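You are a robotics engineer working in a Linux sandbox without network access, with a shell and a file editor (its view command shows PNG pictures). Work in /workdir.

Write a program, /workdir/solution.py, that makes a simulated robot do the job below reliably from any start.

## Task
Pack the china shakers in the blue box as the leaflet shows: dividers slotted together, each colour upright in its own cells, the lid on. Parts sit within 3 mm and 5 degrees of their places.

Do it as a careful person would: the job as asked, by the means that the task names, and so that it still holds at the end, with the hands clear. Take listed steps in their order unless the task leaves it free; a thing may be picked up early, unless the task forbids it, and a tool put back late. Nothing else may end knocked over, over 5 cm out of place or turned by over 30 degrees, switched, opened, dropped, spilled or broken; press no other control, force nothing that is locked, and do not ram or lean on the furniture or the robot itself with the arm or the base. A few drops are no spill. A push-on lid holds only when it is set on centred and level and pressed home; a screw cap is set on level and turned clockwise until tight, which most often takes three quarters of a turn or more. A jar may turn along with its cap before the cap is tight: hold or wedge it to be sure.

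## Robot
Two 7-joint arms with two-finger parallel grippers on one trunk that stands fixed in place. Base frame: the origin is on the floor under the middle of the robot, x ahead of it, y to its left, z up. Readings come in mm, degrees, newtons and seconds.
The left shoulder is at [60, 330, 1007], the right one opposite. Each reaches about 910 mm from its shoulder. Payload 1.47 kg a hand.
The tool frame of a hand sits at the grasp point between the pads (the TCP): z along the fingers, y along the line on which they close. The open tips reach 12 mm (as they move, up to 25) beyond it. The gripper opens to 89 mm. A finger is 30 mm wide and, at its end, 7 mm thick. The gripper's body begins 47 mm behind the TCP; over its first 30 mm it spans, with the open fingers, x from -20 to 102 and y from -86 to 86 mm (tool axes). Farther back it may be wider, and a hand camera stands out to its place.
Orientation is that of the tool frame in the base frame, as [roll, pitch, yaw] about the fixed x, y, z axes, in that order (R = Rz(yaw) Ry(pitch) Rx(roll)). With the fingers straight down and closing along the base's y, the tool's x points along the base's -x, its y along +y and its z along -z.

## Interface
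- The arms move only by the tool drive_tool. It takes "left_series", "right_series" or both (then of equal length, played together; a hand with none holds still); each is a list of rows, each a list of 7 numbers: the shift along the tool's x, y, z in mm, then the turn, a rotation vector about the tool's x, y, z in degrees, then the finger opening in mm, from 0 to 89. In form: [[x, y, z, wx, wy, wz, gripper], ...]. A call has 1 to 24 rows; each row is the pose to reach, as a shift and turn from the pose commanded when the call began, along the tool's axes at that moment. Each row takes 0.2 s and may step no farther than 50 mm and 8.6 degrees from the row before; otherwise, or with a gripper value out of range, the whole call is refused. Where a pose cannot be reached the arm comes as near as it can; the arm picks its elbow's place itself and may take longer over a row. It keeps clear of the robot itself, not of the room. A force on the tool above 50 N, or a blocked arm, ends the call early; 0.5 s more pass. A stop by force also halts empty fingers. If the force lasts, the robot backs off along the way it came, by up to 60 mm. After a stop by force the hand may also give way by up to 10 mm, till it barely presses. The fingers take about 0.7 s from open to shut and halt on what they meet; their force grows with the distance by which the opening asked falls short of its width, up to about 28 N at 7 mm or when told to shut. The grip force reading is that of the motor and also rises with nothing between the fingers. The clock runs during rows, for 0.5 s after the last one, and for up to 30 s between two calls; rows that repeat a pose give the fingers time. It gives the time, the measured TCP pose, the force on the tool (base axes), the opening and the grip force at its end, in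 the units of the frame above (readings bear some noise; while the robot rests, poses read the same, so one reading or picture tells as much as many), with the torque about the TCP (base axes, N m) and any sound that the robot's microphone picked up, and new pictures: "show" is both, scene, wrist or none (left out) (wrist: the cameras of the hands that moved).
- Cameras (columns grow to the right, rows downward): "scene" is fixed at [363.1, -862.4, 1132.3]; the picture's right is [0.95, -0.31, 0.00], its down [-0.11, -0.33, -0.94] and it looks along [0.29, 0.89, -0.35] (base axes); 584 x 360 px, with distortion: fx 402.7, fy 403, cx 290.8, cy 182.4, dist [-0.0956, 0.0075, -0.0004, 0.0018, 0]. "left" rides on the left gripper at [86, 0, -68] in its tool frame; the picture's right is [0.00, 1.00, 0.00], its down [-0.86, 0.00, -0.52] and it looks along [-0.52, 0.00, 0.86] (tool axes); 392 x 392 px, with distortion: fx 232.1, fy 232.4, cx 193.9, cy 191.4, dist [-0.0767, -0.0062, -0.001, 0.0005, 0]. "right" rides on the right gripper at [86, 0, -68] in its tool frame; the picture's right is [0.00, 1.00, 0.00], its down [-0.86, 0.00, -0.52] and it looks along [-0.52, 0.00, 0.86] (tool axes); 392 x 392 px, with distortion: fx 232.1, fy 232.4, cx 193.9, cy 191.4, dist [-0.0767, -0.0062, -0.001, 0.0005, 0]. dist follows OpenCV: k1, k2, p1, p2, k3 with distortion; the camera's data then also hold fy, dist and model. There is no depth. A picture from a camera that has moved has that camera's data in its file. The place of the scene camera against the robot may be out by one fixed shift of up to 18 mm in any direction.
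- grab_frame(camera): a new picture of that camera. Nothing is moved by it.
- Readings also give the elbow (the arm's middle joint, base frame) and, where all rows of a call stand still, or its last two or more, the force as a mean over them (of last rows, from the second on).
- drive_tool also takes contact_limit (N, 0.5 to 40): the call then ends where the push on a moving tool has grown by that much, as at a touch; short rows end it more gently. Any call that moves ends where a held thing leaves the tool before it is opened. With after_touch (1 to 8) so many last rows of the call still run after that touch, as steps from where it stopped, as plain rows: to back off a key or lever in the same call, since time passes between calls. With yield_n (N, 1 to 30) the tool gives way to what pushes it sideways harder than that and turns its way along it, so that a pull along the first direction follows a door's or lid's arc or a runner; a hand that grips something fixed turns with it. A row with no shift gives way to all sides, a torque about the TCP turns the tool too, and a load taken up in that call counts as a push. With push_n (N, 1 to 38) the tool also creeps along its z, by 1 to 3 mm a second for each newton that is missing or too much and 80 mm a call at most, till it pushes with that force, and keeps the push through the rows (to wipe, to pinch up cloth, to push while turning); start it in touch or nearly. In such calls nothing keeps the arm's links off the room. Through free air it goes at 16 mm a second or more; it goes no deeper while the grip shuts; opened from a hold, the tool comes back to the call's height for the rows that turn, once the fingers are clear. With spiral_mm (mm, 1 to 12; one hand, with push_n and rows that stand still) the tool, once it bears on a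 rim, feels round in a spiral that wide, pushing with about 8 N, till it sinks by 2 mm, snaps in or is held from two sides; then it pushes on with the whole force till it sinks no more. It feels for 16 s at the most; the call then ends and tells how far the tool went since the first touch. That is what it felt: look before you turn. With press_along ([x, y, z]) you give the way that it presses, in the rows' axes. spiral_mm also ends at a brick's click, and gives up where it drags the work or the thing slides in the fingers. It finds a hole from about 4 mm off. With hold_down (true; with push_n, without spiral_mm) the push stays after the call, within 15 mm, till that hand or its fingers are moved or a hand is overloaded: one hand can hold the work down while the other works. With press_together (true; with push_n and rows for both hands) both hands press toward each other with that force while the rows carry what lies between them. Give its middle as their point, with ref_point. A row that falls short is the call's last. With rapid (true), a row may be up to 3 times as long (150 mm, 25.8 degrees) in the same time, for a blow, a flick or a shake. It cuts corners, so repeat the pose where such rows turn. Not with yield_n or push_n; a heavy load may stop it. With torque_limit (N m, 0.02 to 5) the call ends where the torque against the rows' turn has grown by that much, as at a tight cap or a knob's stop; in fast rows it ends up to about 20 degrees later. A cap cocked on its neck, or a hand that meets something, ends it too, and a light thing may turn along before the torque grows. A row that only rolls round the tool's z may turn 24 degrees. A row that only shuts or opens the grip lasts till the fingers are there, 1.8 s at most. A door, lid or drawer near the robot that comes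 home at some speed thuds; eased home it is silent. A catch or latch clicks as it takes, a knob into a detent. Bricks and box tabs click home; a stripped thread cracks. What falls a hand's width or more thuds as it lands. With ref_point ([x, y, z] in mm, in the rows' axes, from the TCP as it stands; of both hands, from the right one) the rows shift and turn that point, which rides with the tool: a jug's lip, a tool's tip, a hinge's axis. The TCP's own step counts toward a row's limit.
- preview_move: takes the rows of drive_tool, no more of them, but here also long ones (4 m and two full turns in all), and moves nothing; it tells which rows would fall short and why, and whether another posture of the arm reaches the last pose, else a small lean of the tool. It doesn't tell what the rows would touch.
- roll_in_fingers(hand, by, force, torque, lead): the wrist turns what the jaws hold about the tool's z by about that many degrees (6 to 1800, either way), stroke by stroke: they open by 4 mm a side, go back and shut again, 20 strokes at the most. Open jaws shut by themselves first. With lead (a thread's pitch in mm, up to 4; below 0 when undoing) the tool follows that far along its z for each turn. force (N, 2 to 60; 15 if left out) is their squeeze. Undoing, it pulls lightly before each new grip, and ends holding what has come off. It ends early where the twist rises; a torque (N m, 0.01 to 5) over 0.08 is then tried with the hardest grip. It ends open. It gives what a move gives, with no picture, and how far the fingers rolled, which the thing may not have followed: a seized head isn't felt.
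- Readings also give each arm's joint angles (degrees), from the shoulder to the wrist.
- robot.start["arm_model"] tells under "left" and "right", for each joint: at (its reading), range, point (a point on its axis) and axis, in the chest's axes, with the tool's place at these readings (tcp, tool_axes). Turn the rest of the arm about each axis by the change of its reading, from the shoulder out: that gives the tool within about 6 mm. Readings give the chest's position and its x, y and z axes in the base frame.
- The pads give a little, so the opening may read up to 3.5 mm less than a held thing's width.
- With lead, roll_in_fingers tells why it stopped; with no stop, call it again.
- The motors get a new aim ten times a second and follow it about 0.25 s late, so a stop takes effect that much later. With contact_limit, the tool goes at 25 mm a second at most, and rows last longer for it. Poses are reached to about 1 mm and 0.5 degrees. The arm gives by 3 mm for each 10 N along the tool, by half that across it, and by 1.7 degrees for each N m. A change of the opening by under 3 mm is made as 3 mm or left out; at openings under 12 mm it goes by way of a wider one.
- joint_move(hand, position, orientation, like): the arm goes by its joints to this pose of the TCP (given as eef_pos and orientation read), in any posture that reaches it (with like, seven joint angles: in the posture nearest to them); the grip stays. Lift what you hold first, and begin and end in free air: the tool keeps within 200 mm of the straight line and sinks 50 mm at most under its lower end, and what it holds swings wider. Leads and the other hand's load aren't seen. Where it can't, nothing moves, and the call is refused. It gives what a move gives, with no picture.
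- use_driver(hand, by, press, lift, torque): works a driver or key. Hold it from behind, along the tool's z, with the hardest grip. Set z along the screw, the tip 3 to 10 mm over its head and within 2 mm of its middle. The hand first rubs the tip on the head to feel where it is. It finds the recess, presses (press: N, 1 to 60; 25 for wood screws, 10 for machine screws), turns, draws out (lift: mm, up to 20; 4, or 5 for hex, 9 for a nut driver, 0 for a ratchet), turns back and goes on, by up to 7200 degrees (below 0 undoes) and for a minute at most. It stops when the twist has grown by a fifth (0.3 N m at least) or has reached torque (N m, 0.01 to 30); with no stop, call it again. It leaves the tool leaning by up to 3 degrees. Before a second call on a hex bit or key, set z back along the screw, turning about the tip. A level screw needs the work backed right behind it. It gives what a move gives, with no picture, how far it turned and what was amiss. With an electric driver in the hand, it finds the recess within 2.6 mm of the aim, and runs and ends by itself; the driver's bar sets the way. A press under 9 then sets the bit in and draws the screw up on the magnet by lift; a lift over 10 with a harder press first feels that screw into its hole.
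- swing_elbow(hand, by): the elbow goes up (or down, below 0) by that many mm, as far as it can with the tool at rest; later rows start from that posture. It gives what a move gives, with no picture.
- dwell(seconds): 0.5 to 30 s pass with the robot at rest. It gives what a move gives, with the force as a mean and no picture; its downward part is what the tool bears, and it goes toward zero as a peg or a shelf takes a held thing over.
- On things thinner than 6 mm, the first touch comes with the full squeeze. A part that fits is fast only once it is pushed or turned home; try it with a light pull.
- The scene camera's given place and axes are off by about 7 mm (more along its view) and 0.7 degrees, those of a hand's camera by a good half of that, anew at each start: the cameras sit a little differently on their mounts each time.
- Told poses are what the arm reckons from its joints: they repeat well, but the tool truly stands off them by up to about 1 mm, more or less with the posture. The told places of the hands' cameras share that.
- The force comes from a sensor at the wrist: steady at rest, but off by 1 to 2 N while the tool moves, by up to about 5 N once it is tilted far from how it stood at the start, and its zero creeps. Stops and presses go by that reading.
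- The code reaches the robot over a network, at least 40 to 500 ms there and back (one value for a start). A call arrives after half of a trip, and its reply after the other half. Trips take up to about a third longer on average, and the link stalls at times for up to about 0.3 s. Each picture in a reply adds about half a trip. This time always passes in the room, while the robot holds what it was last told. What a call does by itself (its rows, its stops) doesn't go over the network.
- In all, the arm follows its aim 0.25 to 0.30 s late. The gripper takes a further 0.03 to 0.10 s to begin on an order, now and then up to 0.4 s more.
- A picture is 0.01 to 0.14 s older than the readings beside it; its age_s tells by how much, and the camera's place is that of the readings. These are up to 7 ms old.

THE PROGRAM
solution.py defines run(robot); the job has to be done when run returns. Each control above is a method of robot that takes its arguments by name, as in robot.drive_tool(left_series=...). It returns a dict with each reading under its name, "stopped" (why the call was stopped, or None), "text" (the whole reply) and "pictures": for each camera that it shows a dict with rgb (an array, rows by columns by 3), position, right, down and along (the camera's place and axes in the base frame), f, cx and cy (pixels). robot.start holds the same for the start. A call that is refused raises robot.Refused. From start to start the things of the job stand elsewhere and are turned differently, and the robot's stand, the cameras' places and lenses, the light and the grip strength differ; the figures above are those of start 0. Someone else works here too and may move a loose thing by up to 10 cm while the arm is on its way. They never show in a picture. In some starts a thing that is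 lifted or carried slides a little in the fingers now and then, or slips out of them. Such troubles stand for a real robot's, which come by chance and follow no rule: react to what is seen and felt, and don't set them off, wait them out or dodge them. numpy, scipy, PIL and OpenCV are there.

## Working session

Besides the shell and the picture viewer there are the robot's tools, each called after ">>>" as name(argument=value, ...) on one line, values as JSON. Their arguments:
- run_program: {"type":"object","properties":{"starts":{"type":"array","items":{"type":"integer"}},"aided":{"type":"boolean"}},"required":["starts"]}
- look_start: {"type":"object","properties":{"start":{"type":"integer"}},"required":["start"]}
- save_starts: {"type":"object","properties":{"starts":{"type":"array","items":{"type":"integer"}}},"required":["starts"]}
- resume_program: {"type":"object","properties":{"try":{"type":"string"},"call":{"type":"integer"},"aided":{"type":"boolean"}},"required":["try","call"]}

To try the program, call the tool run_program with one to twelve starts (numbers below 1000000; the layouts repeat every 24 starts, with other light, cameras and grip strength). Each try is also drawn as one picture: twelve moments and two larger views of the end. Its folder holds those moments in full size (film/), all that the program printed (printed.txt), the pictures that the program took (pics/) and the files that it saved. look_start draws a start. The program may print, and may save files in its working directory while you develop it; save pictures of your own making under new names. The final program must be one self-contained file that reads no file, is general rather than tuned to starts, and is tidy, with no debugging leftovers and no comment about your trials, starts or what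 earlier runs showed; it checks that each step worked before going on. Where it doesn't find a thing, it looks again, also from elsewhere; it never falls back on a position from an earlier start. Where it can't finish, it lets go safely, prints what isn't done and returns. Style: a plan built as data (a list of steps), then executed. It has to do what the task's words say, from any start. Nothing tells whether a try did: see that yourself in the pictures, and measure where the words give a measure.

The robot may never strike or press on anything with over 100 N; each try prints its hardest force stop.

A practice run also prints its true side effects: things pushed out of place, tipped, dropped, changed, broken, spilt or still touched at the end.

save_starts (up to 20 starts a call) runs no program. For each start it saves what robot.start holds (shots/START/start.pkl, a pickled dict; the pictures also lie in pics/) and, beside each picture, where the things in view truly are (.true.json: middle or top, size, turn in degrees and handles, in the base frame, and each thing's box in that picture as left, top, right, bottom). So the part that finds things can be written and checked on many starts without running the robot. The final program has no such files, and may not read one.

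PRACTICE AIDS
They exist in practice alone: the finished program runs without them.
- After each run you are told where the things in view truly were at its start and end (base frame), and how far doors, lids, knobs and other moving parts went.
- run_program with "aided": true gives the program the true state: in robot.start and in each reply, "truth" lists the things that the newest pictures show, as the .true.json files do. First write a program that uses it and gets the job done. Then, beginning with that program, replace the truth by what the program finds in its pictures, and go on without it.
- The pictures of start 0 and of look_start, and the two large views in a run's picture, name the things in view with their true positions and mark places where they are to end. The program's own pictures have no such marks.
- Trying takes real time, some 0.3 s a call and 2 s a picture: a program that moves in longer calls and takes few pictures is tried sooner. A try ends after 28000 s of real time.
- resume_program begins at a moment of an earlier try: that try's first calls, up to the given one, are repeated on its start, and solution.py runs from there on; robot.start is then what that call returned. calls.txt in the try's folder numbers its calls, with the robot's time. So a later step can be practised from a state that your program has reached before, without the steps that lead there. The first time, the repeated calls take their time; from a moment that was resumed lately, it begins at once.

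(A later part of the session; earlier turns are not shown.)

```bash
cd /workdir && cat dev/p3_hand.py dev/p4_table.py
```

```text
# --------------------------------------------------------------------------
# The hands
# --------------------------------------------------------------------------

FINGERS_DOWN = turn(x=180)
WRIST_BEHIND, WRIST_OFFSET, ARM_SPAN = 247.0, 76.0, 641.0
MAX_SPIN, MAX_LEAN = 155.0, 61.0


def tool_pose(position, yaw, lean=(0, 0)):
    """Fingers down, camera towards `yaw`, then tipped so that they point towards `lean` (x, y degrees)."""
    return shift(*position) @ turn(lean[1], -lean[0]) @ turn(z=yaw) @ FINGERS_DOWN


def lean_of(pose):
    x, y, _ = turn_of(tipping(-pose[:3, 2]))
    return np.array([-y, x])


def yaw_of(poses):
    return np.degrees(np.arctan2(poses[..., 1, 0] + poses[..., 0, 1], poses[..., 0, 0] - poses[..., 1, 1]))


def tip_depth(gap):
    """How far the finger tips reach beyond the TCP."""
    return np.sqrt(55.0 ** 2 - (gap / 2 - 9) ** 2) - 30


def gripper_parts(gap):
    """The gripper as six-sided bodies in the tool frame: fingers and housing first, then the rest."""
    def body(low, high):
        return np.array([(level[0][i], level[1][j], level[2]) for i in (0, 1) for j in (0, 1) for level in (low, high)], float)
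    g, tip = gap / 2, tip_depth(gap)
    finger = [corners((-15, g, tip - 10), (15, g + 7, tip)),
              corners((-15, g, tip - 46), (15, g + 14, tip - 10)),
              body(((-14, 14), (g + 1, g + 17), tip - 42), ((-14, 14), (min(g + 1, 30), g + 53 - g / 6), tip - 72)),
              corners((-10, 45, tip - 90), (10, g + 53 - g / 6, tip - 72))]
    housing = body(((-21, 31), (-54, 54), -47), ((-38, 38), (-52, 52), -155))
    return finger + [part * (1, -1, 1) for part in finger] + [housing], [
        corners((72, -16, -103), (112, 16, -66)), corners((-57, -20, -123), (-30, 20, -83)),
        body(((70, 90), (-6, 6), -90), ((30, 50), (-6, 6), -130)), corners((-40, -50, -290), (40, 50, -155))]


@functools.lru_cache(None)
def gripper_skin(gap):
    near, rest = gripper_parts(gap)
    return np.vstack([hull_points(part, 6 if part[:, 2].max() > -30 else 16) for part in near + rest])


class Hand:
    """One arm with its gripper and camera."""

    def __init__(self, robot, side):
        self.robot, self.side = robot, side
        start = robot.start
        chest = frame(np.array(start['chest axes']).T, start['chest position'])
        self.shoulder = apply(chest, start['arm_model'][side]['point'][0])
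        self.sense = np.sign(start['arm_model'][side]['axis'][0][2])
        self.bias, self.offset, self.fix = np.zeros(3), np.zeros(3), np.eye(4)
        self.read(start)
        self.order = min(self.gap, 89.0)
        self.lens = Lens(start['pictures'][side])
        self.table_shade = None
        self.load, self.grip = None, None

    def read(self, reply):
        side = self.side
        axes = Rotation.from_euler('xyz', reply[side + '_orientation'], degrees=True).as_matrix()
        self.told = frame(axes, reply[side + '_eef_pos'] + self.bias)
        self.gap = reply[side + '_finger_gap']
        self.force = np.array(reply[side + '_ft_force'])
        self.joints = reply[side + '_joint angles']
        self.reply = reply

    @property
    def pose(self):
        return shift(*self.offset) @ self.told

    # The camera

    def open_field(self):
        """Where the gripper does not block the camera's picture."""
        field = np.ones(self.lens.size, np.uint8)
        for part in gripper_parts(np.clip(self.gap, 0, 89))[0]:
            pixels = self.lens.project(apply(inv(MOUNT @ self.fix), hull_points(part, 8)))
            cv2.fillConvexPoly(field, cv2.convexHull(pixels[pixels[:, 0] > -999].astype(np.int32)), 0)
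        return cv2.erode(field, np.ones((9, 9), np.uint8), borderValue=0).astype(np.float32)

    def nudge(self, change):
        """Correct the camera's place on its mount, and the arm's place in the room."""
        self.fix = self.fix @ shift(*change[:3]) @ turn(*change[3:6])
        self.offset = self.offset + change[6:]

    def look(self):
        """Take a picture; from then on the tool's place is reckoned as the camera's is."""
        view = View(self, self.robot.grab_frame(camera=self.side)['pictures'][self.side])
        told = view.told @ inv(MOUNT)
        self.bias, self.told = self.bias + told[:3, 3] - self.told[:3, 3], told
        if self.load:
            self.load.pose = self.pose @ self.grip
        return view

    # Reach

    def over(self, heading, distance, height, spin=0.0, lean=0.0):
        """A pose given from the shoulder, the fingers leaning away from it."""
        position = np.r_[self.shoulder[:2] + polar(heading, distance), TABLE + height]
        return tool_pose(position, heading + spin, polar(heading, lean))

    @property
    def rest(self):
        return self.over(12 * np.sign(self.shoulder[1]), 350, 310)

    def heading(self, poses):
        return bearing(poses[..., :3, 3] - self.shoulder)

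    def wrist(self, poses):
        """Where the wrist's centre is with the arm as little stretched as it can be."""
        axis = poses[..., :3, 2]
        back = poses[..., :3, 3] - WRIST_BEHIND * axis
        home = self.shoulder - back
        return back + WRIST_OFFSET * unit(home - axis * (home * axis).sum(-1, keepdims=True))

    def slack(self, poses):
        """Millimetres of reach to spare."""
        return ARM_SPAN - norm(self.wrist(poses) - self.shoulder, axis=-1)

    def spin(self, poses):
        """The tool's yaw against the arm's own direction: about what the last joint has to turn."""
        return wrap(yaw_of(poses) - self.heading(poses))

    def strain(self, poses):
        """How awkward the poses are for the arm; endless where it cannot take them."""
        slack, spin = self.slack(poses), np.abs(self.spin(poses))
        lean = np.degrees(np.arccos(np.clip(-poses[..., 2, 2], -1, 1)))
        cost = (lean / 15) ** 2 + (spin / 110) ** 4 + np.maximum(12 - slack, 0) / 4
        return np.where((slack > -3) & (slack < ARM_SPAN - 230) & (spin < MAX_SPIN) & (lean < MAX_LEAN), cost, np.inf)

    def leant(self, pose, angle):
        """The pose with the fingers turned away from the shoulder, about their tips."""
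        return about(apply(pose, (0, 0, 18)), turn(*polar(self.heading(pose) - 90, angle))) @ pose

    def eased(self, pose):
        """The pose, leant as far as it takes to reach it."""
        return next((leant for leant in (self.leant(pose, angle) for angle in range(50)) if self.slack(leant) > 0), pose)

    def aimed(self, point, spin, distance):
        """A pose from which the camera sees the point."""
        heading = bearing(point - self.shoulder)
        sight = apply(MOUNT, distance * unit(np.array([0, -0.2, 1])))
        for lean, back in [(lean, 0) for lean in range(12, 41, 4)] + [(40, back) for back in range(20, 400, 20)]:
            pose = tool_pose((0, 0, 0), heading + spin, polar(heading, lean))
            pose = shift(*-polar(heading, back)) @ shift(*point - apply(pose, sight)) @ pose
            if self.slack(pose) > 10:
                break
        return pose

    def skin(self, pose, gap):
        """Points all over the gripper and the wrist."""
        ball = unit(hull_points(corners((-1, -1, -1), (1, 1, 1)), 1))
        return np.vstack([apply(pose, gripper_skin(round(gap))), self.wrist(pose) + 60 * ball])

    # Moving

    def way(self, start, goal, step=48.0, twist=8.0):
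        """Poses along a straight line, turning the way that the last joint allows."""
        ends = [np.r_[pose[:3, 3], lean_of(pose), self.spin(pose) + self.heading(pose)] for pose in (start, goal)]
        change = ends[1] - ends[0]
        if abs(wrap(change[5])) < 20:
            change[5] = wrap(change[5])
        count = int(np.ceil(max(norm(change[:3]) / step, norm(change[3:]) / twist, 1)))
        states = ends[0] + np.outer(np.arange(1, count + 1) / count, change)
        return [tool_pose(state[:3], state[5], state[3:5]) for state in states]

    def route(self, goals, step=48.0):
        """Poses by way of the goals, with a halt at each so that no corner is cut."""
        return [pose for a, b in zip([self.pose, *goals], goals) for pose in self.way(a, b, step) + [b]]

    def rows(self, start, poses):
        steps = [inv(start) @ pose for pose in poses]
        return [[float(value) for value in (*step[:3, 3], *turn_of(step), self.order)] for step in steps]

    def drive(self, poses, **options):
        """Play the poses; tells why the arm was stopped, if it was."""
        start = self.pose
        while poses:
            count = min(len(poses), 24)
            while count > 1 and max(apart(start, pose)[1] for pose in poses[:count]) > 165:
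                count -= 1
            self.read(self.robot.drive_tool(**{self.side + '_series': self.rows(start, poses[:count])}, **options))
            if self.reply['stopped']:
                return self.reply['stopped']
            start, poses = poses[count - 1], poses[count:]
            if poses and (apart(start, self.pose)[0] > 10 or apart(start, self.pose)[1] > 5):
                return 'fell short'
        return None

    def move(self, *goals, step=48.0, **options):
        """Go by way of the goals, and check the arrival."""
        stopped = self.drive(self.route(goals, step), **options)
        distance, angle = apart(self.pose, goals[-1])
        if stopped or distance > 6 or angle > 3:
            raise Trouble(f'the {self.side} hand did not arrive ({stopped or f"{distance:.0f} mm, {angle:.0f} degrees off"})')

    def open_to(self, gap):
        self.order = float(gap)
        self.drive([self.pose])

    def repose(self, goal):
        """Go to a pose by the joints, into the plain elbow-up posture."""
        like = [self.sense * self.heading(goal), 10, 0, 95, 0, 75, -self.sense * self.spin(goal)]
        angles = Rotation.from_matrix(goal[:3, :3]).as_euler('xyz', degrees=True)
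        self.read(self.robot.joint_move(hand=self.side, position=goal[:3, 3].tolist(), orientation=angles.tolist(),
                                        like=[float(angle) for angle in like]))


# --------------------------------------------------------------------------
# The table
# --------------------------------------------------------------------------

class Region:
    """The convex hull of points on the floor plan."""

    def __init__(self, points):
        self.sides = ConvexHull(points[:, :2]).equations

    def depth(self, points):
        """How far inside the points lie."""
        return -(points[..., :2] @ self.sides[:, :2].T + self.sides[:, 2]).max(-1)


class Table:
    """What the pictures so far tell of the table top, on a grid."""

    STEP = 10.0

    def __init__(self, hands):
        self.shoulders = np.array([hand.shoulder for hand in hands])
        x, y = np.meshgrid(np.arange(0, 1100, self.STEP), np.arange(-1000, 1100, self.STEP), indexing='ij')
        self.grid = np.dstack([x, y, np.full(x.shape, TABLE)])
        self.cells = np.zeros(x.shape, bool)
        self.top = self.room = None
        self.renew()

    def renew(self):
        """Forget what was seen on the table, but not where the table is."""
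        self.known = self.cells
        self.seen, self.bare = np.zeros(self.cells.shape), np.zeros(self.cells.shape)
        self.sights = [np.zeros(self.grid.shape)]

    def add(self, view):
        seen = view.shows(self.grid) & (norm(self.grid - view.eye, axis=2) < 750)
        self.seen += seen
        self.bare += seen * view.tone_at('table', self.grid)
        self.sights.append(unit(view.eye - self.grid) * (seen & (norm(self.grid - view.eye, axis=2) < 500))[..., None])
        patches, count = ndimage.label(ndimage.binary_opening(self.bare > 0.45 * self.seen))
        sizes = np.bincount(patches.ravel())
        self.cells = self.known | (patches > 0) & (sizes[patches] > 60)
        if self.cells.any():
            self.top = Region(self.grid[self.cells])
            self.room = Region(np.vstack([self.grid[self.cells], self.shoulders * (0, 1.5, 0)]))

    def wanted(self):
        """Places in reach that are not known to be empty, how much each is wanted, and from where it was seen."""
        inside = self.top.depth(self.grid)
        near = norm(self.grid[..., None, :2] - self.shoulders[:, :2], axis=-1).min(-1) < 880
        sights = np.array(self.sights)
        count = sights.any(-1).sum(0)
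        empty = self.bare > 0.7 * self.seen
        need = np.where(inside > 15, np.where(empty, 0.4 * (count < 2), 0.75 ** count * (count < 6)),
                        (inside > -100) * (self.seen == 0))
        chosen = (need > 0) & near
        chosen[::2], chosen[:, ::2] = False, False
        return self.grid[chosen], need[chosen], sights[:, chosen]


def gain(hand, pose, field, places, need, sights):
    """How much new a picture from this pose would tell of these places."""
    camera = pose @ MOUNT
    rays = camera[:3, 3] - places
    shown = sample(field, hand.lens.project(apply(inv(camera), places + 20 * UP))) * (norm(rays, axis=1) < 480)
    novelty = np.degrees(np.arccos((sights * unit(rays)).sum(-1).max(0).clip(-1, 1))).clip(0, 35) / 35
    return (shown * need * novelty).sum()


def lookouts(hand, table):
    """Poses high over the table, clear of whatever stands around it."""
    side = np.sign(hand.shoulder[1])
    poses = [hand.over(side * heading, distance, 290, spin, lean) for heading in range(-36, 61, 12)
             for distance in (420, 500, 580, 660) for spin in (-100, 0, 100) for lean in (5, 20, 35)]
    return [pose for pose in poses if hand.slack(pose) > 10 and table.room.depth(pose[:3, 3]) > 170
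            and side * pose[1, 3] > -100]
```

```bash
cd /workdir && cat dev/p5_fit.py dev/p6_shapes.py
```

```text
# --------------------------------------------------------------------------
# Fitting shapes to pictures
# --------------------------------------------------------------------------

# For each kind of edge: the tone on its inner side, and whether that side is the lighter (1) or darker (-1) one.
EDGES = {'rim': ('pale', 1), 'crest': ('wood', 1), 'card': ('wood', -1), 'top': ('wood', 0), 'navy': ('navy', 0), 'tab': ('tab', 0),
         'red': ('red', 0), 'yellow': ('yellow', 0), 'blue': ('blue', 0), 'green': ('green', 0),
         'white': ('white', 0), 'black': ('black', -1), 'gold': ('gold', 0), 'finger': ('black', -1)}

Trace = namedtuple('Trace', 'thing view points normals places scores')


class Thing:
    def __init__(self, name, pose, shape=None):
        self.name, self.shape, self.pose = name, shape or SHAPES[name], pose
        self.packed = False

    @property
    def middle(self):
        return apply(self.pose, self.shape.middle)

    @property
    def tilt(self):
        return angle_between(self.pose[:3, 2], UP)

    def at(self, pose):
        return Thing(self.name, pose, self.shape)

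    def skin(self, spacing=8):
        return apply(self.pose, self.shape.skin(spacing))

    def distance(self, points):
        return self.shape.distance(apply(inv(self.pose), points))

    def hides(self, points, eye):
        rays = unit(points - eye)
        hidden = norm(np.cross(rays, self.middle - eye), axis=1) < self.shape.radius
        if hidden.any():
            back = inv(self.pose)
            hidden[hidden] = self.shape.hides(apply(back, points[hidden]), apply(back, eye))
        return hidden

    def nudge(self, twist):
        self.pose = shift(*twist[:3]) @ about(self.middle, turn(*twist[3:])) @ self.pose


def visible(points, view, others):
    seen = view.shows(points)
    for other in others:
        if seen.any():
            seen[seen] = ~other.hides(points[seen], view.eye)
    return seen


def trace(thing, view, others, reach):
    """The three likeliest edges across each point of the thing's outline, within `reach` pixels."""
    outline = thing.shape.outline(apply(inv(thing.pose), view.eye))
    seen = np.ones(len(outline.points), bool)
    if others is not None:
        seen = visible(apply(thing.pose, outline.points), view, [other for other in others if other is not thing])
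    if seen.sum() < 6:
        return None
    points, tangents, inward, kinds = (part[seen] for part in outline)
    pixels, along, into = (view.project(apply(thing.pose, points + step)) for step in (0, tangents / 2, inward / 2))
    along = unit(along - pixels)
    normals = along[:, ::-1] * (1, -1)
    normals *= np.where((normals * (into - pixels)).sum(1, keepdims=True) < 0, -1, 1)
    offsets = np.arange(-reach - 3, reach + 3.1, 0.5)
    grid = (pixels[:, None, None] + normals[:, None, None] * offsets[:, None, None]
            + along[:, None, None] * np.array([[-1], [0], [1]]))
    slopes = ndimage.gaussian_filter1d(sample(view.rgb, grid).mean(2), 1.3, axis=1, order=1)
    contrast, lighter = norm(slopes, axis=2), slopes.sum(2)
    scores = contrast / (contrast + 4)
    for kind in set(kinds):
        tone, sign = EDGES[kind]
        rows = kinds == kind
        share = sample(view.tone(tone), grid[rows, :, 1])
        inner = np.maximum(np.roll(share, -2, 1), np.roll(share, -4, 1))
        outer = np.minimum(np.roll(share, 3, 1), np.roll(share, 5, 1))
        scores[rows] *= (0.15 + 0.85 * inner) * (np.where(sign * lighter[rows] > 0, 1, 0.1) if sign else 1 - 0.6 * outer)
    scores *= (contrast > np.roll(contrast, 1, 1)) & (contrast >= np.roll(contrast, -1, 1)) & (np.abs(offsets) <= reach)
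    best = np.argsort(-scores, axis=1)[:, :3]
    before, peak, after = (np.take_along_axis(np.roll(contrast, k, 1), best, 1) for k in (1, 0, -1))
    exact = offsets[best] + 0.25 * np.clip((after - before) / np.maximum(2 * peak - before - after, 1e-6), -1, 1)
    return Trace(thing, view, points, normals, (normals * pixels).sum(1, keepdims=True) + exact,
                 np.take_along_axis(scores, best, 1))


def misses(found, spread):
    """For each point of a trace, the way in pixels to its edge, and that edge's weight."""
    pixels = found.view.project(apply(found.thing.pose, found.points))
    ways = found.places - (found.normals * pixels).sum(1, keepdims=True)
    weights = found.scores / (1 + (ways / spread) ** 2) ** 2
    best = weights.argmax(1)[:, None]
    return np.take_along_axis(ways, best, 1)[:, 0], np.take_along_axis(weights, best, 1)[:, 0]


def levers(found):
    """How each point's place across its edge changes with the thing's pose and with the camera's."""
    pose, camera = found.thing.pose, found.view.pose
    points = apply(inv(camera) @ pose, found.points)
    moved = found.view.hand.lens.project(points + 0.1 * np.vstack([np.zeros(3), np.eye(3)])[:, None])
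    slope = ((moved[1:] - moved[0]) * found.normals).sum(-1).T / 0.1
    own = slope @ camera[:3, :3].T
    return (np.hstack([own, np.radians(np.cross(apply(pose, found.points) - found.thing.middle, own))]),
            -np.hstack([slope, np.radians(np.cross(points, slope)), own * (found.thing.name != 'fingers')]))


def finger_marks(gap):
    """Edges of the wide open or shut fingers: they tell where the camera sits on its hand."""
    x, y, z = np.eye(3)
    lines = [((15, 2, 22.75), (15, 5.5, 22.75), -z), ((15, 6.07, 8), (15, 6.07, 21), -y),
             ((15, 7.5, 5.25), (15, 11.3, 5.25), -z), ((15, 11.77, -12), (15, 11.77, 4), -y)]
    if gap > 45:
        lines = [((-10, 0.16, 11), (10, 0.16, 11), y), ((15, 2.5, 10.65), (15, 6.5, 10.65), -z),
                 ((15, 7.56, -3), (15, 7.56, 10), -y), ((-15, 0.27, -25), (-15, 0.27, 5), y)]
    out = y * gap / 2 * (gap > 45)
    return Blocks([((0, 0, 50), (1, 1, 51))],
                  [((start + out) * mirror, (end + out) * mirror, inward * mirror, x, 0 * x, 'finger')
                   for start, end, inward in lines for mirror in ((1, 1, 1), (1, -1, 1))], 1.0)


def doubt(shifts, turns, axes=np.eye(3)):
    """The stiffness of a pose that may be out by about so many mm along, and degrees about, the axes."""
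    return block_diag(*[axes @ np.diag(np.array(sizes, float) ** -2) @ axes.T for sizes in (shifts, turns)])


ON_TABLE = doubt((20, 20, 0.5), (0.01, 0.01, 10))
LEVEL = doubt((10, 10, 5), (0.01, 0.01, 5))
LOOSE = doubt((20, 20, 10), (10, 10, 10))
AT_REST = doubt((5, 5, 0.7), (0.5, 0.5, 3))
CAMERA = block_diag(doubt((4, 4, 4), (0.5, 0.5, 0.5)), np.eye(3) / 1.5 ** 2)


def fit(freedom, views, others=(), reaches=(6, 3, 2), hands=()):
    """Move things, each as its doubt allows, and the cameras of `hands`, till outlines lie on edges."""
    movers = {**freedom, **{hand: CAMERA for hand in hands}}
    stiffness = block_diag(*movers.values())
    ends = np.cumsum([len(block) for block in movers.values()])
    slots = {mover: np.arange(end - len(movers[mover]), end) for mover, end in zip(movers, ends)}
    moved = np.zeros(len(stiffness))
    for hand in hands:
        moved[slots[hand]] = np.r_[hand.fix[:3, 3], turn_of(hand.fix), hand.offset]
    for reach in reaches:
        traces = [trace(thing, view, others, reach) for thing in freedom for view in views]
        traces += [trace(Thing('fingers', view.tool, finger_marks(view.gap)), view, None, reach)
                   for view in views if view.hand in hands and not 1 < view.gap < 88]
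        traces = [found for found in traces if found]
        for spread in (reach, 0.7 * reach, 0.5 * reach, 0.5 * reach):
            normal, pull = stiffness.copy(), -stiffness @ moved
            for found in traces:
                ways, weights = misses(found, spread)
                weights = weights * min(1.0, np.sqrt(40 / len(ways)))
                parts = [(slots[mover], lever) for mover, lever in zip((found.thing, found.view.hand), levers(found))
                         if mover in slots]
                index, lever = (np.hstack(part) for part in zip(*parts))
                normal[np.ix_(index, index)] += lever.T @ (lever * weights[:, None])
                pull[index] += lever.T @ (ways * weights)
            step = np.linalg.solve(normal, pull)
            moved += step
            for mover in movers:
                mover.nudge(step[slots[mover]])


def filling(thing, views, others=()):
    """The share of a shaker's side that shows its colour."""
    core = thing.middle + 0.7 * (thing.skin(10) - thing.middle)
    rest = [other for other in others if other is not thing]
    tones = np.concatenate([view.tone_at(thing.name, core[visible(core, view, rest)]) for view in views])
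    return tones.mean() if len(tones) else 0.0


def support(thing, views, others=()):
    """The share of the thing's outline that lies on fitting edges, and the number of points that tell so."""
    traces = [trace(thing, view, others, 2) for view in views]
    weights = np.concatenate([misses(found, 1.8)[1] for found in traces if found] or [[]])
    return (np.minimum(weights / 0.4, 1).mean() if len(weights) else 0.0), len(weights)


# --------------------------------------------------------------------------
# The parts: each has its origin under its middle, x along its length and z up
# --------------------------------------------------------------------------

FLOOR, RIM, LEDGE, BOARD, PITCH = 4.0, 46.0, 26.0, 8.0, 49.0
LID_TOP, TAB_TOP = 46.7, 66.2


def slab(x, y, bottom, top):
    return (-x, -y, bottom), (x, y, top)


def walls(x, y, thickness, bottom, top):
    return [((-x, -y, bottom), (thickness - x, y, top)), ((x - thickness, -y, bottom), (x, y, top)),
            ((-x, -y, bottom), (x, thickness - y, top)), ((-x, y - thickness, bottom), (x, y, top))]


def box_shape():
    edges = face_edges(*slab(101.05, 77.05, 0, RIM), 2, 1, 'rim', silhouette=False)
    edges += face_edges(*slab(97.85, 73.85, 0, RIM), 2, 1, 'rim', silhouette=False, hole=True)
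    edges += block_edges(*slab(104.7, 80.7, 0, LEDGE), 'navy')
    return Blocks(walls(101, 77, 3, 0, RIM) + walls(104.7, 80.7, 6, 0, LEDGE) + [slab(101, 77, 0, FLOOR)], edges)


def divider_shape(length, top_slots=()):
    x, y, z = np.eye(3)
    half = length / 2
    cuts = [2 - half] + [slot + side * 3.9 for slot in top_slots for side in (-1, 1)] + [half - 2]
    edges = []
    for side in (-y, y):
        for start, end in zip(cuts[::2], cuts[1::2]):
            ends = [1.5 * side + 40 * z + x * along for along in (start + 1, end - 1)]
            edges += [(*ends, -side, z, side, 'top'), (*ends, -side, z, -side, 'crest')]
        edges.append((1.5 * side - x * (half - 3), 1.5 * side + x * (half - 3), z, side, -z, 'card'))
        for end in (-x, x):
            ends = [1.5 * side + half * end + z * height for height in (3, 37)]
            edges += [(*ends, -end, side, end, 'card'), (*ends, -side, end, side, 'card')]
    return Blocks([slab(half, 1.5, 0, 40)], edges, 3.0)


def lid_shape():
    tab = slab(6.3, 21.2, LID_TOP, TAB_TOP)
    edges = block_edges(*slab(105, 81, 0, LID_TOP), 'navy') + block_edges(*tab, 'tab')
    edges += face_edges(*slab(92.85, 68.85, 0, LID_TOP), 2, 1, 'navy', silhouette=False, hole=True)
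    return Blocks(walls(105, 81, 12, LID_TOP - 2, LID_TOP) + walls(105, 81, 3, 0, LID_TOP) + [tab], edges)


LEAFLET = Blocks([((-212, 0, -150), (212, 306, 0))], face_edges((-212, 0, 0), (212, 306, 0), 2, 1, 'white', False), 8.0)
PLANK = Blocks([slab(133.3, 129.4, 0, BOARD)], block_edges(*slab(133.3, 129.4, 0, BOARD), 'top'), 8.0)
BOX = box_shape()
LID = lid_shape()
DIVIDERS = {'long divider': divider_shape(194, (-PITCH, 0, PITCH)), 'short divider': divider_shape(146)}
SHAKERS = {name: Turned(name, profile, 53.0) for name, profile in {
    'red': [(0, 18.3), (33, 18.7), (42, 11.5), (53, 11.9), (58.5, 11.5), (62, 9)],
    'yellow': [(0, 15.3), (8, 18.6), (26, 18.7), (44, 12.7), (53, 13.7), (59, 12.8), (62, 10)],
    'blue': [(0, 18.7), (5.3, 18.9), (7.2, 14.8), (52, 11.4), (58.3, 11.5), (62, 8.8)],
    'green': [(0, 12), (12, 18.2), (24.5, 17.8), (43, 10.2), (53, 11), (58.5, 10.5), (62, 8)],
    'white': [(0, 18.5), (5.2, 19), (7.2, 15.1), (53, 14.8), (58.5, 14.2), (62, 11.3)],
    'black': [(0, 15), (19, 18.5), (43.5, 14.2), (53, 15.2), (58.5, 14.6), (62, 10.5)]}.items()}
SHAPES = {'leaflet': LEAFLET, 'board': PLANK, 'box': BOX, 'lid': LID, **DIVIDERS, **SHAKERS}
```

```bash
cd /workdir && cat dev/p7_find.py
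```

```text
# --------------------------------------------------------------------------
# Finding things
# --------------------------------------------------------------------------

LAYERS = np.arange(0, 105, 8)


class Plan:
    """Pictures laid onto level planes: what lies in a plane falls on the same spot in all of them."""

    def __init__(self, views, low, high, step=2.5):
        self.views, self.step = views, step
        self.xy = np.dstack(np.meshgrid(*[np.arange(a, b, step) for a, b in zip(low, high)], indexing='ij'))
        self.planes = {}

    def points(self, height):
        return np.dstack([self.xy, np.full(self.xy.shape[:2], TABLE + height)])

    def plane(self, height):
        if height not in self.planes:
            points = self.points(height)
            self.planes[height] = []
            for view in self.views:
                pixels = view.project(points).astype(np.float32)
                weights = sample(view.open, pixels) / (1 + (norm(points - view.eye, axis=2) / 400) ** 4)
                self.planes[height].append((view, pixels, weights.astype(np.float32)))
        return self.planes[height]

    def mean(self, height, picture):
        layers = self.plane(height)
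        return (sum(weights * picture(view, pixels) for view, pixels, weights in layers)
                / (sum(weights for _, _, weights in layers) + 0.05))

    def tone(self, name, height):
        return self.mean(height, lambda view, pixels: sample(view.tone(name), pixels))

    def matches(self, pattern, count, spacing, yaws=range(0, 180, 3)):
        """The best places and yaws for a pattern of bands."""
        size = int(max(norm(np.add(band.outer, (0, abs(band.offset)))) for band in pattern) / self.step) + 1
        x, y = np.mgrid[-size:size + 1, -size:size + 1] * self.step
        best, best_yaws = np.full(self.xy.shape[:2], -np.inf), np.zeros(self.xy.shape[:2])
        for yaw in yaws:
            cos, sin = polar(yaw)
            score = 0
            for band in pattern:
                along, across = np.abs(cos * x + sin * y), np.abs(cos * y - sin * x - band.offset)
                outer, inner = ((np.minimum(a - along, b - across) / self.step + 0.5).clip(0, 1)
                                for a, b in (band.outer, band.inner))
                kernel = (outer - inner).astype(np.float32)
                score += band.weight * cv2.filter2D(band.plan, -1, kernel / kernel.sum(), borderType=cv2.BORDER_CONSTANT)
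            best_yaws[score > best] = yaw
            best = np.maximum(best, score)
        return [shift(*self.xy[spot], TABLE) @ turn(z=best_yaws[spot]) for spot in peaks(best, count, spacing / self.step)]


# The area between two rectangles, given by their half sizes, and how much a plan's values count there.
Band = namedtuple('Band', 'plan weight outer inner offset', defaults=((-9, -9), 0))


def peaks(scores, count, spacing):
    """Indices of the highest local maxima."""
    tops = np.argwhere((scores == ndimage.maximum_filter(scores, 2 * int(spacing) + 1)) & (scores > 0.05))
    return [tuple(top) for top in tops[np.argsort(-scores[tuple(tops.T)])[:count]]]


def box_guesses(plan):
    cream, navy = plan.tone('cream', RIM), plan.tone('navy', LEDGE / 2)
    pattern = [Band(cream, 1, (101, 77), (91, 67)), Band(cream, -1, (115, 91), (104, 80)), Band(navy, 1, (108, 84), (101, 77))]
    return [Thing('box', pose) for pose in plan.matches(pattern, 3, 40)]


def lid_guesses(plan):
    navy, tab = plan.tone('navy', BOARD + 44), plan.tone('tab', BOARD + 58)
    pattern = [Band(navy, 1, (105, 81), (93, 69)), Band(navy, -0.5, (120, 96), (108, 84)),
               Band(navy, -0.5, (90, 66), (78, 54)), Band(tab, 0.5, (6, 21))]
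    return [Thing('lid', raised(pose, BOARD - 2)) for pose in plan.matches(pattern, 3, 40)]


def leaflet_guesses(plan):
    low, high = plan.tone('table', 0), plan.tone('pale', 100)
    pattern = [Band(plan.tone('pale', 0) - low, 1, (212, 12), offset=12), Band(low, 1, (212, 12), offset=-12),
               Band(low, 0.5, (240, 8), (212, 8), 0), Band(high, 1, (212, 20), offset=58)]
    return [Thing('leaflet', raised(pose, 2) @ turn(x=60)) for pose in plan.matches(pattern, 3, 40, range(0, 360, 3))]


def board_guesses(plan):
    wood, table = plan.tone('wood', BOARD), plan.tone('table', BOARD)
    half = PLANK.high[0, :2]
    pattern = [Band(wood - table, 1, half, half - 20), Band(table - wood, 1, half + 20, half)]
    return [Thing('board', pose) for pose in plan.matches(pattern, 4, 60)]


def divider_guesses(plan, name):
    """Dividers that stand on a board: the light crest lies between darker strips."""
    half = SHAPES[name].high[0, 0]
    light = plan.mean(BOARD + 40, lambda view, pixels: sample(view.shades[..., 0], pixels))
    card = plan.tone('card', BOARD + 24)
    pattern = [Band(light, 1, (half, 1.5)), Band(light, -1, (half, 6), (half, 2.5)),
               Band(card, 0.5, (half, 2), (half - 20, 2)), Band(card, -0.5, (half + 20, 2), (half + 3, 2))]
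    return [Thing(name, raised(pose, BOARD)) for pose in plan.matches(pattern, 6, 14, np.arange(0, 180, 1.5))]


@functools.lru_cache(None)
def resting_poses(name):
    """Ways in which a shaker may stand, lean or lie, with its middle over the origin and its lowest point at 0."""
    shape = SHAPES[name]
    poses = [turn(z=heading) @ turn(y=tilt) @ shift(*-shape.middle)
             for tilt, count in ((0, 1), (20, 6), (58, 12), (95, 18)) for heading in np.arange(count) * 360 / count]
    return np.array([raised(pose, -apply(pose, shape.skin(8))[:, 2].min()) for pose in poses])


def shaker_guesses(plan, name, free):
    """Free spots that have the shaker's colour from all sides, each with the poses that fill it best."""
    shape = SHAPES[name]
    volume = np.dstack([plan.tone(name, height) for height in LAYERS]) * free
    cell = np.array([plan.step, plan.step, LAYERS[1]])
    near, wide = (ndimage.gaussian_filter(volume, np.array(size) / cell) for size in ((8, 8, 8), (25, 25, 8)))
    skin = shape.skin(15)
    inner, outer = (shape.middle + (skin - shape.middle) * scale for scale in ((0.7, 0.7, 0.85), (1.4, 1.4, 1.2)))
    offsets = np.array(list(itertools.product(range(-12, 13, 4), range(-12, 13, 4), (0, BOARD, RIM - 2))))
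    poses, guesses = resting_poses(name), []

    def share(points, spot):
        places = (points @ poses[:, :3, :3].transpose(0, 2, 1) + poses[:, None, :3, 3])[:, None] + offsets[:, None]
        return ndimage.map_coordinates(volume, np.moveaxis(places / cell + (*spot, 0), -1, 0), order=1).mean(2)

    for spot in peaks((near - 0.7 * wide)[..., 2:-2].max(2), 6, 22 / plan.step):
        scores = share(inner, spot) - 0.7 * share(outer, spot)
        order = np.argsort(-scores.max(1))
        reverse = next((k for k in order if poses[k, :3, 2] @ poses[order[0], :3, 2] < -0.5), 0)
        for k in {0, reverse, *order[:2]}:
            if scores[k].max() > max(0.3, 0.7 * scores.max()):
                guesses.append(Thing(name, shift(*np.r_[plan.xy[spot], TABLE] + offsets[scores[k].argmax()]) @ poses[k]))
    return guesses
```

```bash
cd /workdir && cat dev/p8_bench.py
```

```text
# --------------------------------------------------------------------------
# The bench: what is where, and how the hands get about
# --------------------------------------------------------------------------

COUNTS = {'box': 1, 'leaflet': 1, 'board': 2, 'lid': 1, 'short divider': 3, 'long divider': 2, **dict.fromkeys(SHAKERS, 2)}
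CRUISE = TABLE + 90


class Bench:
    def __init__(self, robot):
        self.hands = [Hand(robot, side) for side in ('left', 'right')]
        self.views = [View(hand, robot.start['pictures'][hand.side]) for hand in self.hands]
        self.table = Table(self.hands)
        for view in self.views:
            self.table.add(view)
        self.things, self.clips = [], []
        self.active = None
        self.calibrated = False

    def all(self, *names):
        return [thing for thing in self.things if thing.name in names]

    @property
    def box(self):
        return self.all('box')[0]

    @property
    def standing(self):
        """Everything that is not in a hand."""
        return [thing for thing in self.things if all(thing is not hand.load for hand in self.hands)]

    def in_box(self, thing):
        return (np.abs(apply(inv(self.box.pose), thing.middle)[:2]) < (98, 74)).all()

    def contents(self):
        return [thing for thing in self.standing if thing.packed or thing.name in SHAKERS and self.in_box(thing)]

    def place_box(self, pose):
        """Note a new place of the box, and so of all that is in it."""
        motion = pose @ inv(self.box.pose)
        for thing in self.contents() + [self.box]:
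            thing.pose = motion @ thing.pose

    def clearance(self, points, skip=(), most=25.0):
        """The least distance of the points from the table and the things on it."""
        least = min(most, points[:, 2].min() - TABLE, self.table.room.depth(points).min() + 20)
        for thing in self.standing + self.clips:
            near = points[points[:, 2] < thing.middle[2] + thing.shape.radius + least]
            near = near[norm(near - thing.middle, axis=1) < thing.shape.radius + least]
            if len(near) and thing not in skip:
                least = min(least, thing.distance(near).min())
        return least

    # Getting about

    def bulk(self, hand, pose):
        points = hand.skin(pose, max(hand.gap, hand.order))
        return np.vstack([points, hand.load.at(pose @ hand.grip).skin(12)]) if hand.load else points

    def aloft(self, hand, pose):
        """The pose, raised till the hand and its load are above all the parts."""
        for _ in range(2):
            pose = hand.eased(raised(pose, max(0, CRUISE - self.bulk(hand, pose)[:, 2].min())))
        return pose

    def travel(self, hand, goal):
        """Go up, across and down to a pose."""
        self.use(hand)
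        start, end = self.aloft(hand, hand.pose), self.aloft(hand, goal)
        needed = min(self.clearance(self.bulk(hand, pose), most=12) for pose in (start, end)) - 1
        for back, rise in itertools.product((0, 60, 120), (0, 30, 80)):
            vias = [hand.eased(shift(*-polar(hand.heading(pose), back), rise) @ pose) for pose in (start, end)]
            goals = [start, *vias, end]
            across = [pose for a, b in zip(goals, goals[1:]) for pose in hand.way(a, b)]
            if all(self.clearance(self.bulk(hand, pose)) > needed for pose in across):
                goals = [pose for pose, before in zip(goals + [goal], [hand.pose] + goals) if max(apart(pose, before)) > 0.5]
                return hand.move(*goals or [goal])
        raise Trouble(f'the {hand.side} hand has no free way')

    def use(self, hand):
        """Only one arm works at a time."""
        if self.active not in (None, hand):
            self.park(self.active)
        self.active = hand

    def park(self, hand):
        if hand.load:
            side = np.sign(hand.shoulder[1])
            places = [hand.over(side * heading, 600, 150) for heading in range(45, -30, -5)]
            self.travel(hand, next((pose for pose in places if self.table.top.depth(pose[:3, 3]) > 130), hand.rest))
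        else:
            self.travel(hand, hand.rest)
            if abs(hand.joints[2]) > 25 or abs(hand.joints[4]) > 45:
                hand.repose(hand.rest)
        self.active = None

    # Looking

    def look_at(self, hand, point, spins, distance):
        """Pictures of a point from several sides, as far as there is room for them."""
        views = []
        for spin in sorted(spins, key=lambda spin: -spin * hand.spin(hand.pose)):
            pose = self.aloft(hand, hand.aimed(point, spin, distance))
            if self.clearance(self.bulk(hand, pose)) > 15:
                self.travel(hand, pose)
                views.append(hand.look())
        return views

    def nearest_hand(self, point):
        return min(self.hands, key=lambda hand: norm(point - hand.shoulder) + 400 * bool(hand.load))

    def survey(self, least_gain):
        """Look over the table till a further picture would tell little."""
        for _ in range(24):
            wanted, options = self.table.wanted(), []
            for hand in self.hands:
                field = hand.open_field()
                options += [(gain(hand, pose, field, *wanted), hand, pose) for pose in lookouts(hand, self.table) if not hand.load]
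            options = [option for option in options if option[0] > least_gain]
            if not options:
                break
            _, hand, pose = max(options, key=lambda option: option[0] * (1 if option[1] is self.active else 0.6))
            hand.order = 0.0
            self.travel(hand, pose)
            self.views.append(hand.look())
            self.table.add(self.views[-1])

    def plan_view(self, step):
        cells = self.table.grid[self.table.top.depth(self.table.grid) > -55]
        cells = cells[norm(cells[:, None] - self.table.shoulders, axis=2).min(1) < 1000]
        return Plan(self.views, cells.min(0)[:2], cells.max(0)[:2], step)

    def views_of(self, thing, count=8):
        views = [view for view in self.views if view.shows(thing.skin(15)).mean() > 0.3]
        return sorted(views, key=lambda view: norm(view.eye - thing.middle))[:count]

    def overlaps(self, thing):
        core = thing.middle + 0.8 * (thing.skin(10) - thing.middle)
        return any((other.distance(core) < 1).mean() > 0.3 for other in self.standing)

    def rests(self, shaker):
        """Whether it is borne by something, and not sunk into anything."""
        return abs(self.clearance(shaker.skin(5))) < 5 and self.table.top.depth(shaker.middle) > -20

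    def missing(self, name):
        return COUNTS[name] - len(self.all(name))

    def confirm(self, guesses, freedom, reaches, least):
        """Fit each guess, and keep the best of those whose outline is really there."""
        found = []
        for thing in guesses:
            views = self.views_of(thing)
            if views and not self.overlaps(thing):
                fit({thing: freedom}, views, self.standing, reaches)
                share, count = support(thing, views, self.standing)
                LOG(thing.name, thing.middle.round(), round(thing.tilt), round(share, 2), count, thing.name in SHAKERS and round(float(filling(thing, views, self.standing)), 2) * self.rests(thing))
                share *= count / (count + 20)
                if thing.name in SHAKERS:
                    share *= min(1.0, filling(thing, views, self.standing) / 0.7) * self.rests(thing)
                found.append(((share - least) * thing.shape.radius, thing))
        for merit, thing in sorted(found, key=lambda pair: -pair[0]):
            if merit > 0 and self.missing(thing.name) and not self.overlaps(thing):
                self.things.append(thing)

    def calibrate(self):
        """Look at the box from three sides with each hand, and find from that how the cameras sit."""
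        close = []
        for hand in sorted(self.hands, key=lambda hand: hand is not self.active):
            hand.order = 0.0
            close += self.look_at(hand, self.box.middle, (-100, 0, 100), 270)
        self.views += close
        views = [view for view in self.views if view.gap > 88 or norm(view.eye - self.box.middle) < 450 or view in close]
        fit({self.box: doubt((20, 20, 0.05), (0.1, 0.1, 10))}, views, (), (12, 8, 5, 3, 2), self.hands)
        LOG('calib', [round(support(self.box, [view])[0], 2) for view in close], [(h.offset, h.fix[:3, 3], turn_of(h.fix)) for h in self.hands])
        if any(share < 0.45 and count > 40 for share, count in (support(self.box, [view]) for view in close)):
            raise Trouble('the pictures of the box do not agree')
        self.calibrated = True

    def find_large_things(self):
        plan = self.plan_view(4.0)
        self.confirm(box_guesses(plan), ON_TABLE, (10, 6, 3, 2), 0.25)
        self.confirm(leaflet_guesses(plan), LOOSE, (10, 6, 3, 2), 0.45)
        self.confirm(board_guesses(plan), ON_TABLE, (8, 4, 2), 0.3)
        self.confirm(lid_guesses(plan), LOOSE, (10, 6, 3, 2), 0.45)

    def find_parts(self):
        plan = self.plan_view(2.0)
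        self.confirm([guess for name in DIVIDERS if self.missing(name) for guess in divider_guesses(plan, name)], LEVEL, (3, 2), 0.45)
        plan = self.plan_view(4.0)
        points = np.stack([plan.points(height) for height in LAYERS], 2)
        free = self.table.top.depth(points) > -55
        for thing in self.standing:
            near = norm(points - thing.middle, axis=-1) < thing.shape.radius + 5
            free[near] &= thing.distance(points[near]) > (0 if thing.name == 'board' else 4)
        self.confirm([guess for name in SHAKERS if self.missing(name) for guess in shaker_guesses(plan, name, free)], LOOSE, (6, 4, 3, 2), 0.5)
        for thing in self.standing:
            if thing.name in SHAKERS and not thing.packed:
                self.refine(thing, self.views_of(thing))

    def refine(self, thing, views):
        """Fit a loose part anew; a shaker that nearly stands upright does so exactly."""
        fit({thing: LOOSE}, views, self.standing, (3, 2))
        if thing.name in SHAKERS:
            axis = UP if thing.tilt < 7 else thing.pose[:3, 2]
            thing.pose = shift(*thing.middle) @ turn(z=bearing(axis)) @ turn(y=angle_between(UP, axis)) @ shift(*-thing.shape.middle)
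            if thing.tilt < 7:
                fit({thing: LEVEL}, views, self.standing, (2,))

    def label_share(self, lid, side, views):
        """How much of the middle of a long side of the lid is pale, and how well that was seen."""
        points = apply(lid.pose, [(x, 81.5 * side, z) for x in range(-55, 56, 10) for z in (17, 23, 29)])
        pale, seen = 0.0, 0.0
        for view in views:
            facing = unit(view.eye - points) @ lid.pose[:3, 1] * side
            weights = visible(points, view, self.standing) * np.clip(facing - 0.2, 0, 0.3) / 0.3 / len(points)
            pale, seen = pale + weights @ view.tone_at('pale', points), seen + weights.sum()
        return pale / max(seen, 1e-6), seen

    def find_label(self, lid):
        """Turn the lid's frame so that its label is at the front, towards -y."""
        views = self.views_of(lid, 16)
        for spins in ((), (-140, 140), (-70, 70), (0,)):
            views += self.look_at(self.nearest_hand(lid.middle), lid.middle, spins, 300)
            (front, front_seen), (back, back_seen) = (self.label_share(lid, side, views) for side in (-1, 1))
            LOG('label', front, front_seen, back, back_seen)
            vote = (front - 0.3) * min(front_seen, 1) - (back - 0.3) * min(back_seen, 1)
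            if abs(vote) > 0.15:
                lid.pose = lid.pose @ turn(z=180 * (vote < 0))
                return
        raise Trouble("the lid's label is not to be seen")

    def face_box(self, before):
        """The box looks the same from both sides: its front is where it was, or else towards the robot."""
        back = self.box.pose[:3, 3] if before is None else before[:3, 1]
        self.box.pose = self.box.pose @ turn(z=180 * (self.box.pose[:2, 1] @ back[:2] < 0))

    def take_stock(self):
        """Find everything anew.  What is missing is looked for from further places."""
        if self.things:
            self.views = []
            self.table.renew()
        old_box = self.box if self.all('box') else None
        kept = [thing for thing in self.things if thing.packed or thing not in self.standing]
        for least_gain in (22, 9, 3):
            self.survey(least_gain)
            self.things = [thing for thing in kept if not thing.packed]
            self.find_large_things()
            if not self.all('box'):
                continue
            if not self.calibrated:
                self.calibrate()
                self.things = []
                self.find_large_things()
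            self.face_box(old_box and old_box.pose)
            for thing in kept:
                if thing.packed:
                    thing.pose = self.box.pose @ inv(old_box.pose) @ thing.pose
                    self.things.append(thing)
            old_box = self.box
            self.find_parts()
            LOG('stock', least_gain, {name: self.missing(name) for name in COUNTS if self.missing(name)})
            if not any(map(self.missing, COUNTS)):
                break
        if not self.all('box'):
            self.things = kept + [old_box] * bool(old_box)
            raise Trouble('the box is not to be seen')
        self.clips = self.clips or [Thing('clips', thing.pose, Blocks([slab(thing.shape.high[0, 0], 5, 0, 14)]))
                                    for thing in self.all(*DIVIDERS)]

    def find_box(self, hand):
        """Find the box near where it was."""
        before = self.box.pose
        for spins in ((hand.spin(hand.pose),), (-70, 70)):
            views = self.look_at(hand, self.box.middle, spins, 330)
            guesses = box_guesses(Plan(views, before[:2, 3] - 260, before[:2, 3] + 260, 4.0)) if views else []
            for box in guesses:
                loads = [hand.load] * bool(hand.load)
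                fit({box: ON_TABLE}, views, loads, (10, 6, 3, 2))
                share, count = support(box, views[-1:], loads)
                LOG('find_box', xyyaw(box.pose), share, count)
                if share > 0.5 and count > 60:
                    self.place_box(box.pose @ turn(z=180 * (box.pose[:3, 1] @ before[:3, 1] < 0)))
                    return
        raise Trouble('the box is no longer where it was')

    def measure_box(self, view):
        """Correct the box's place by one close picture; tells whether it is still there."""
        box = self.box.at(self.box.pose)
        others = [box] + [thing for thing in self.things if thing is not self.box]
        fit({box: doubt((5, 5, 1), (0.15, 0.15, 3))}, [view], others, (8, 5, 3, 2))
        share, count = support(box, [view], others)
        LOG('measure_box', xyyaw(box.pose) - xyyaw(self.box.pose), round(share, 2), count)
        if share < 0.5 or count < 30:
            return False
        self.place_box(box.pose)
        return True
```

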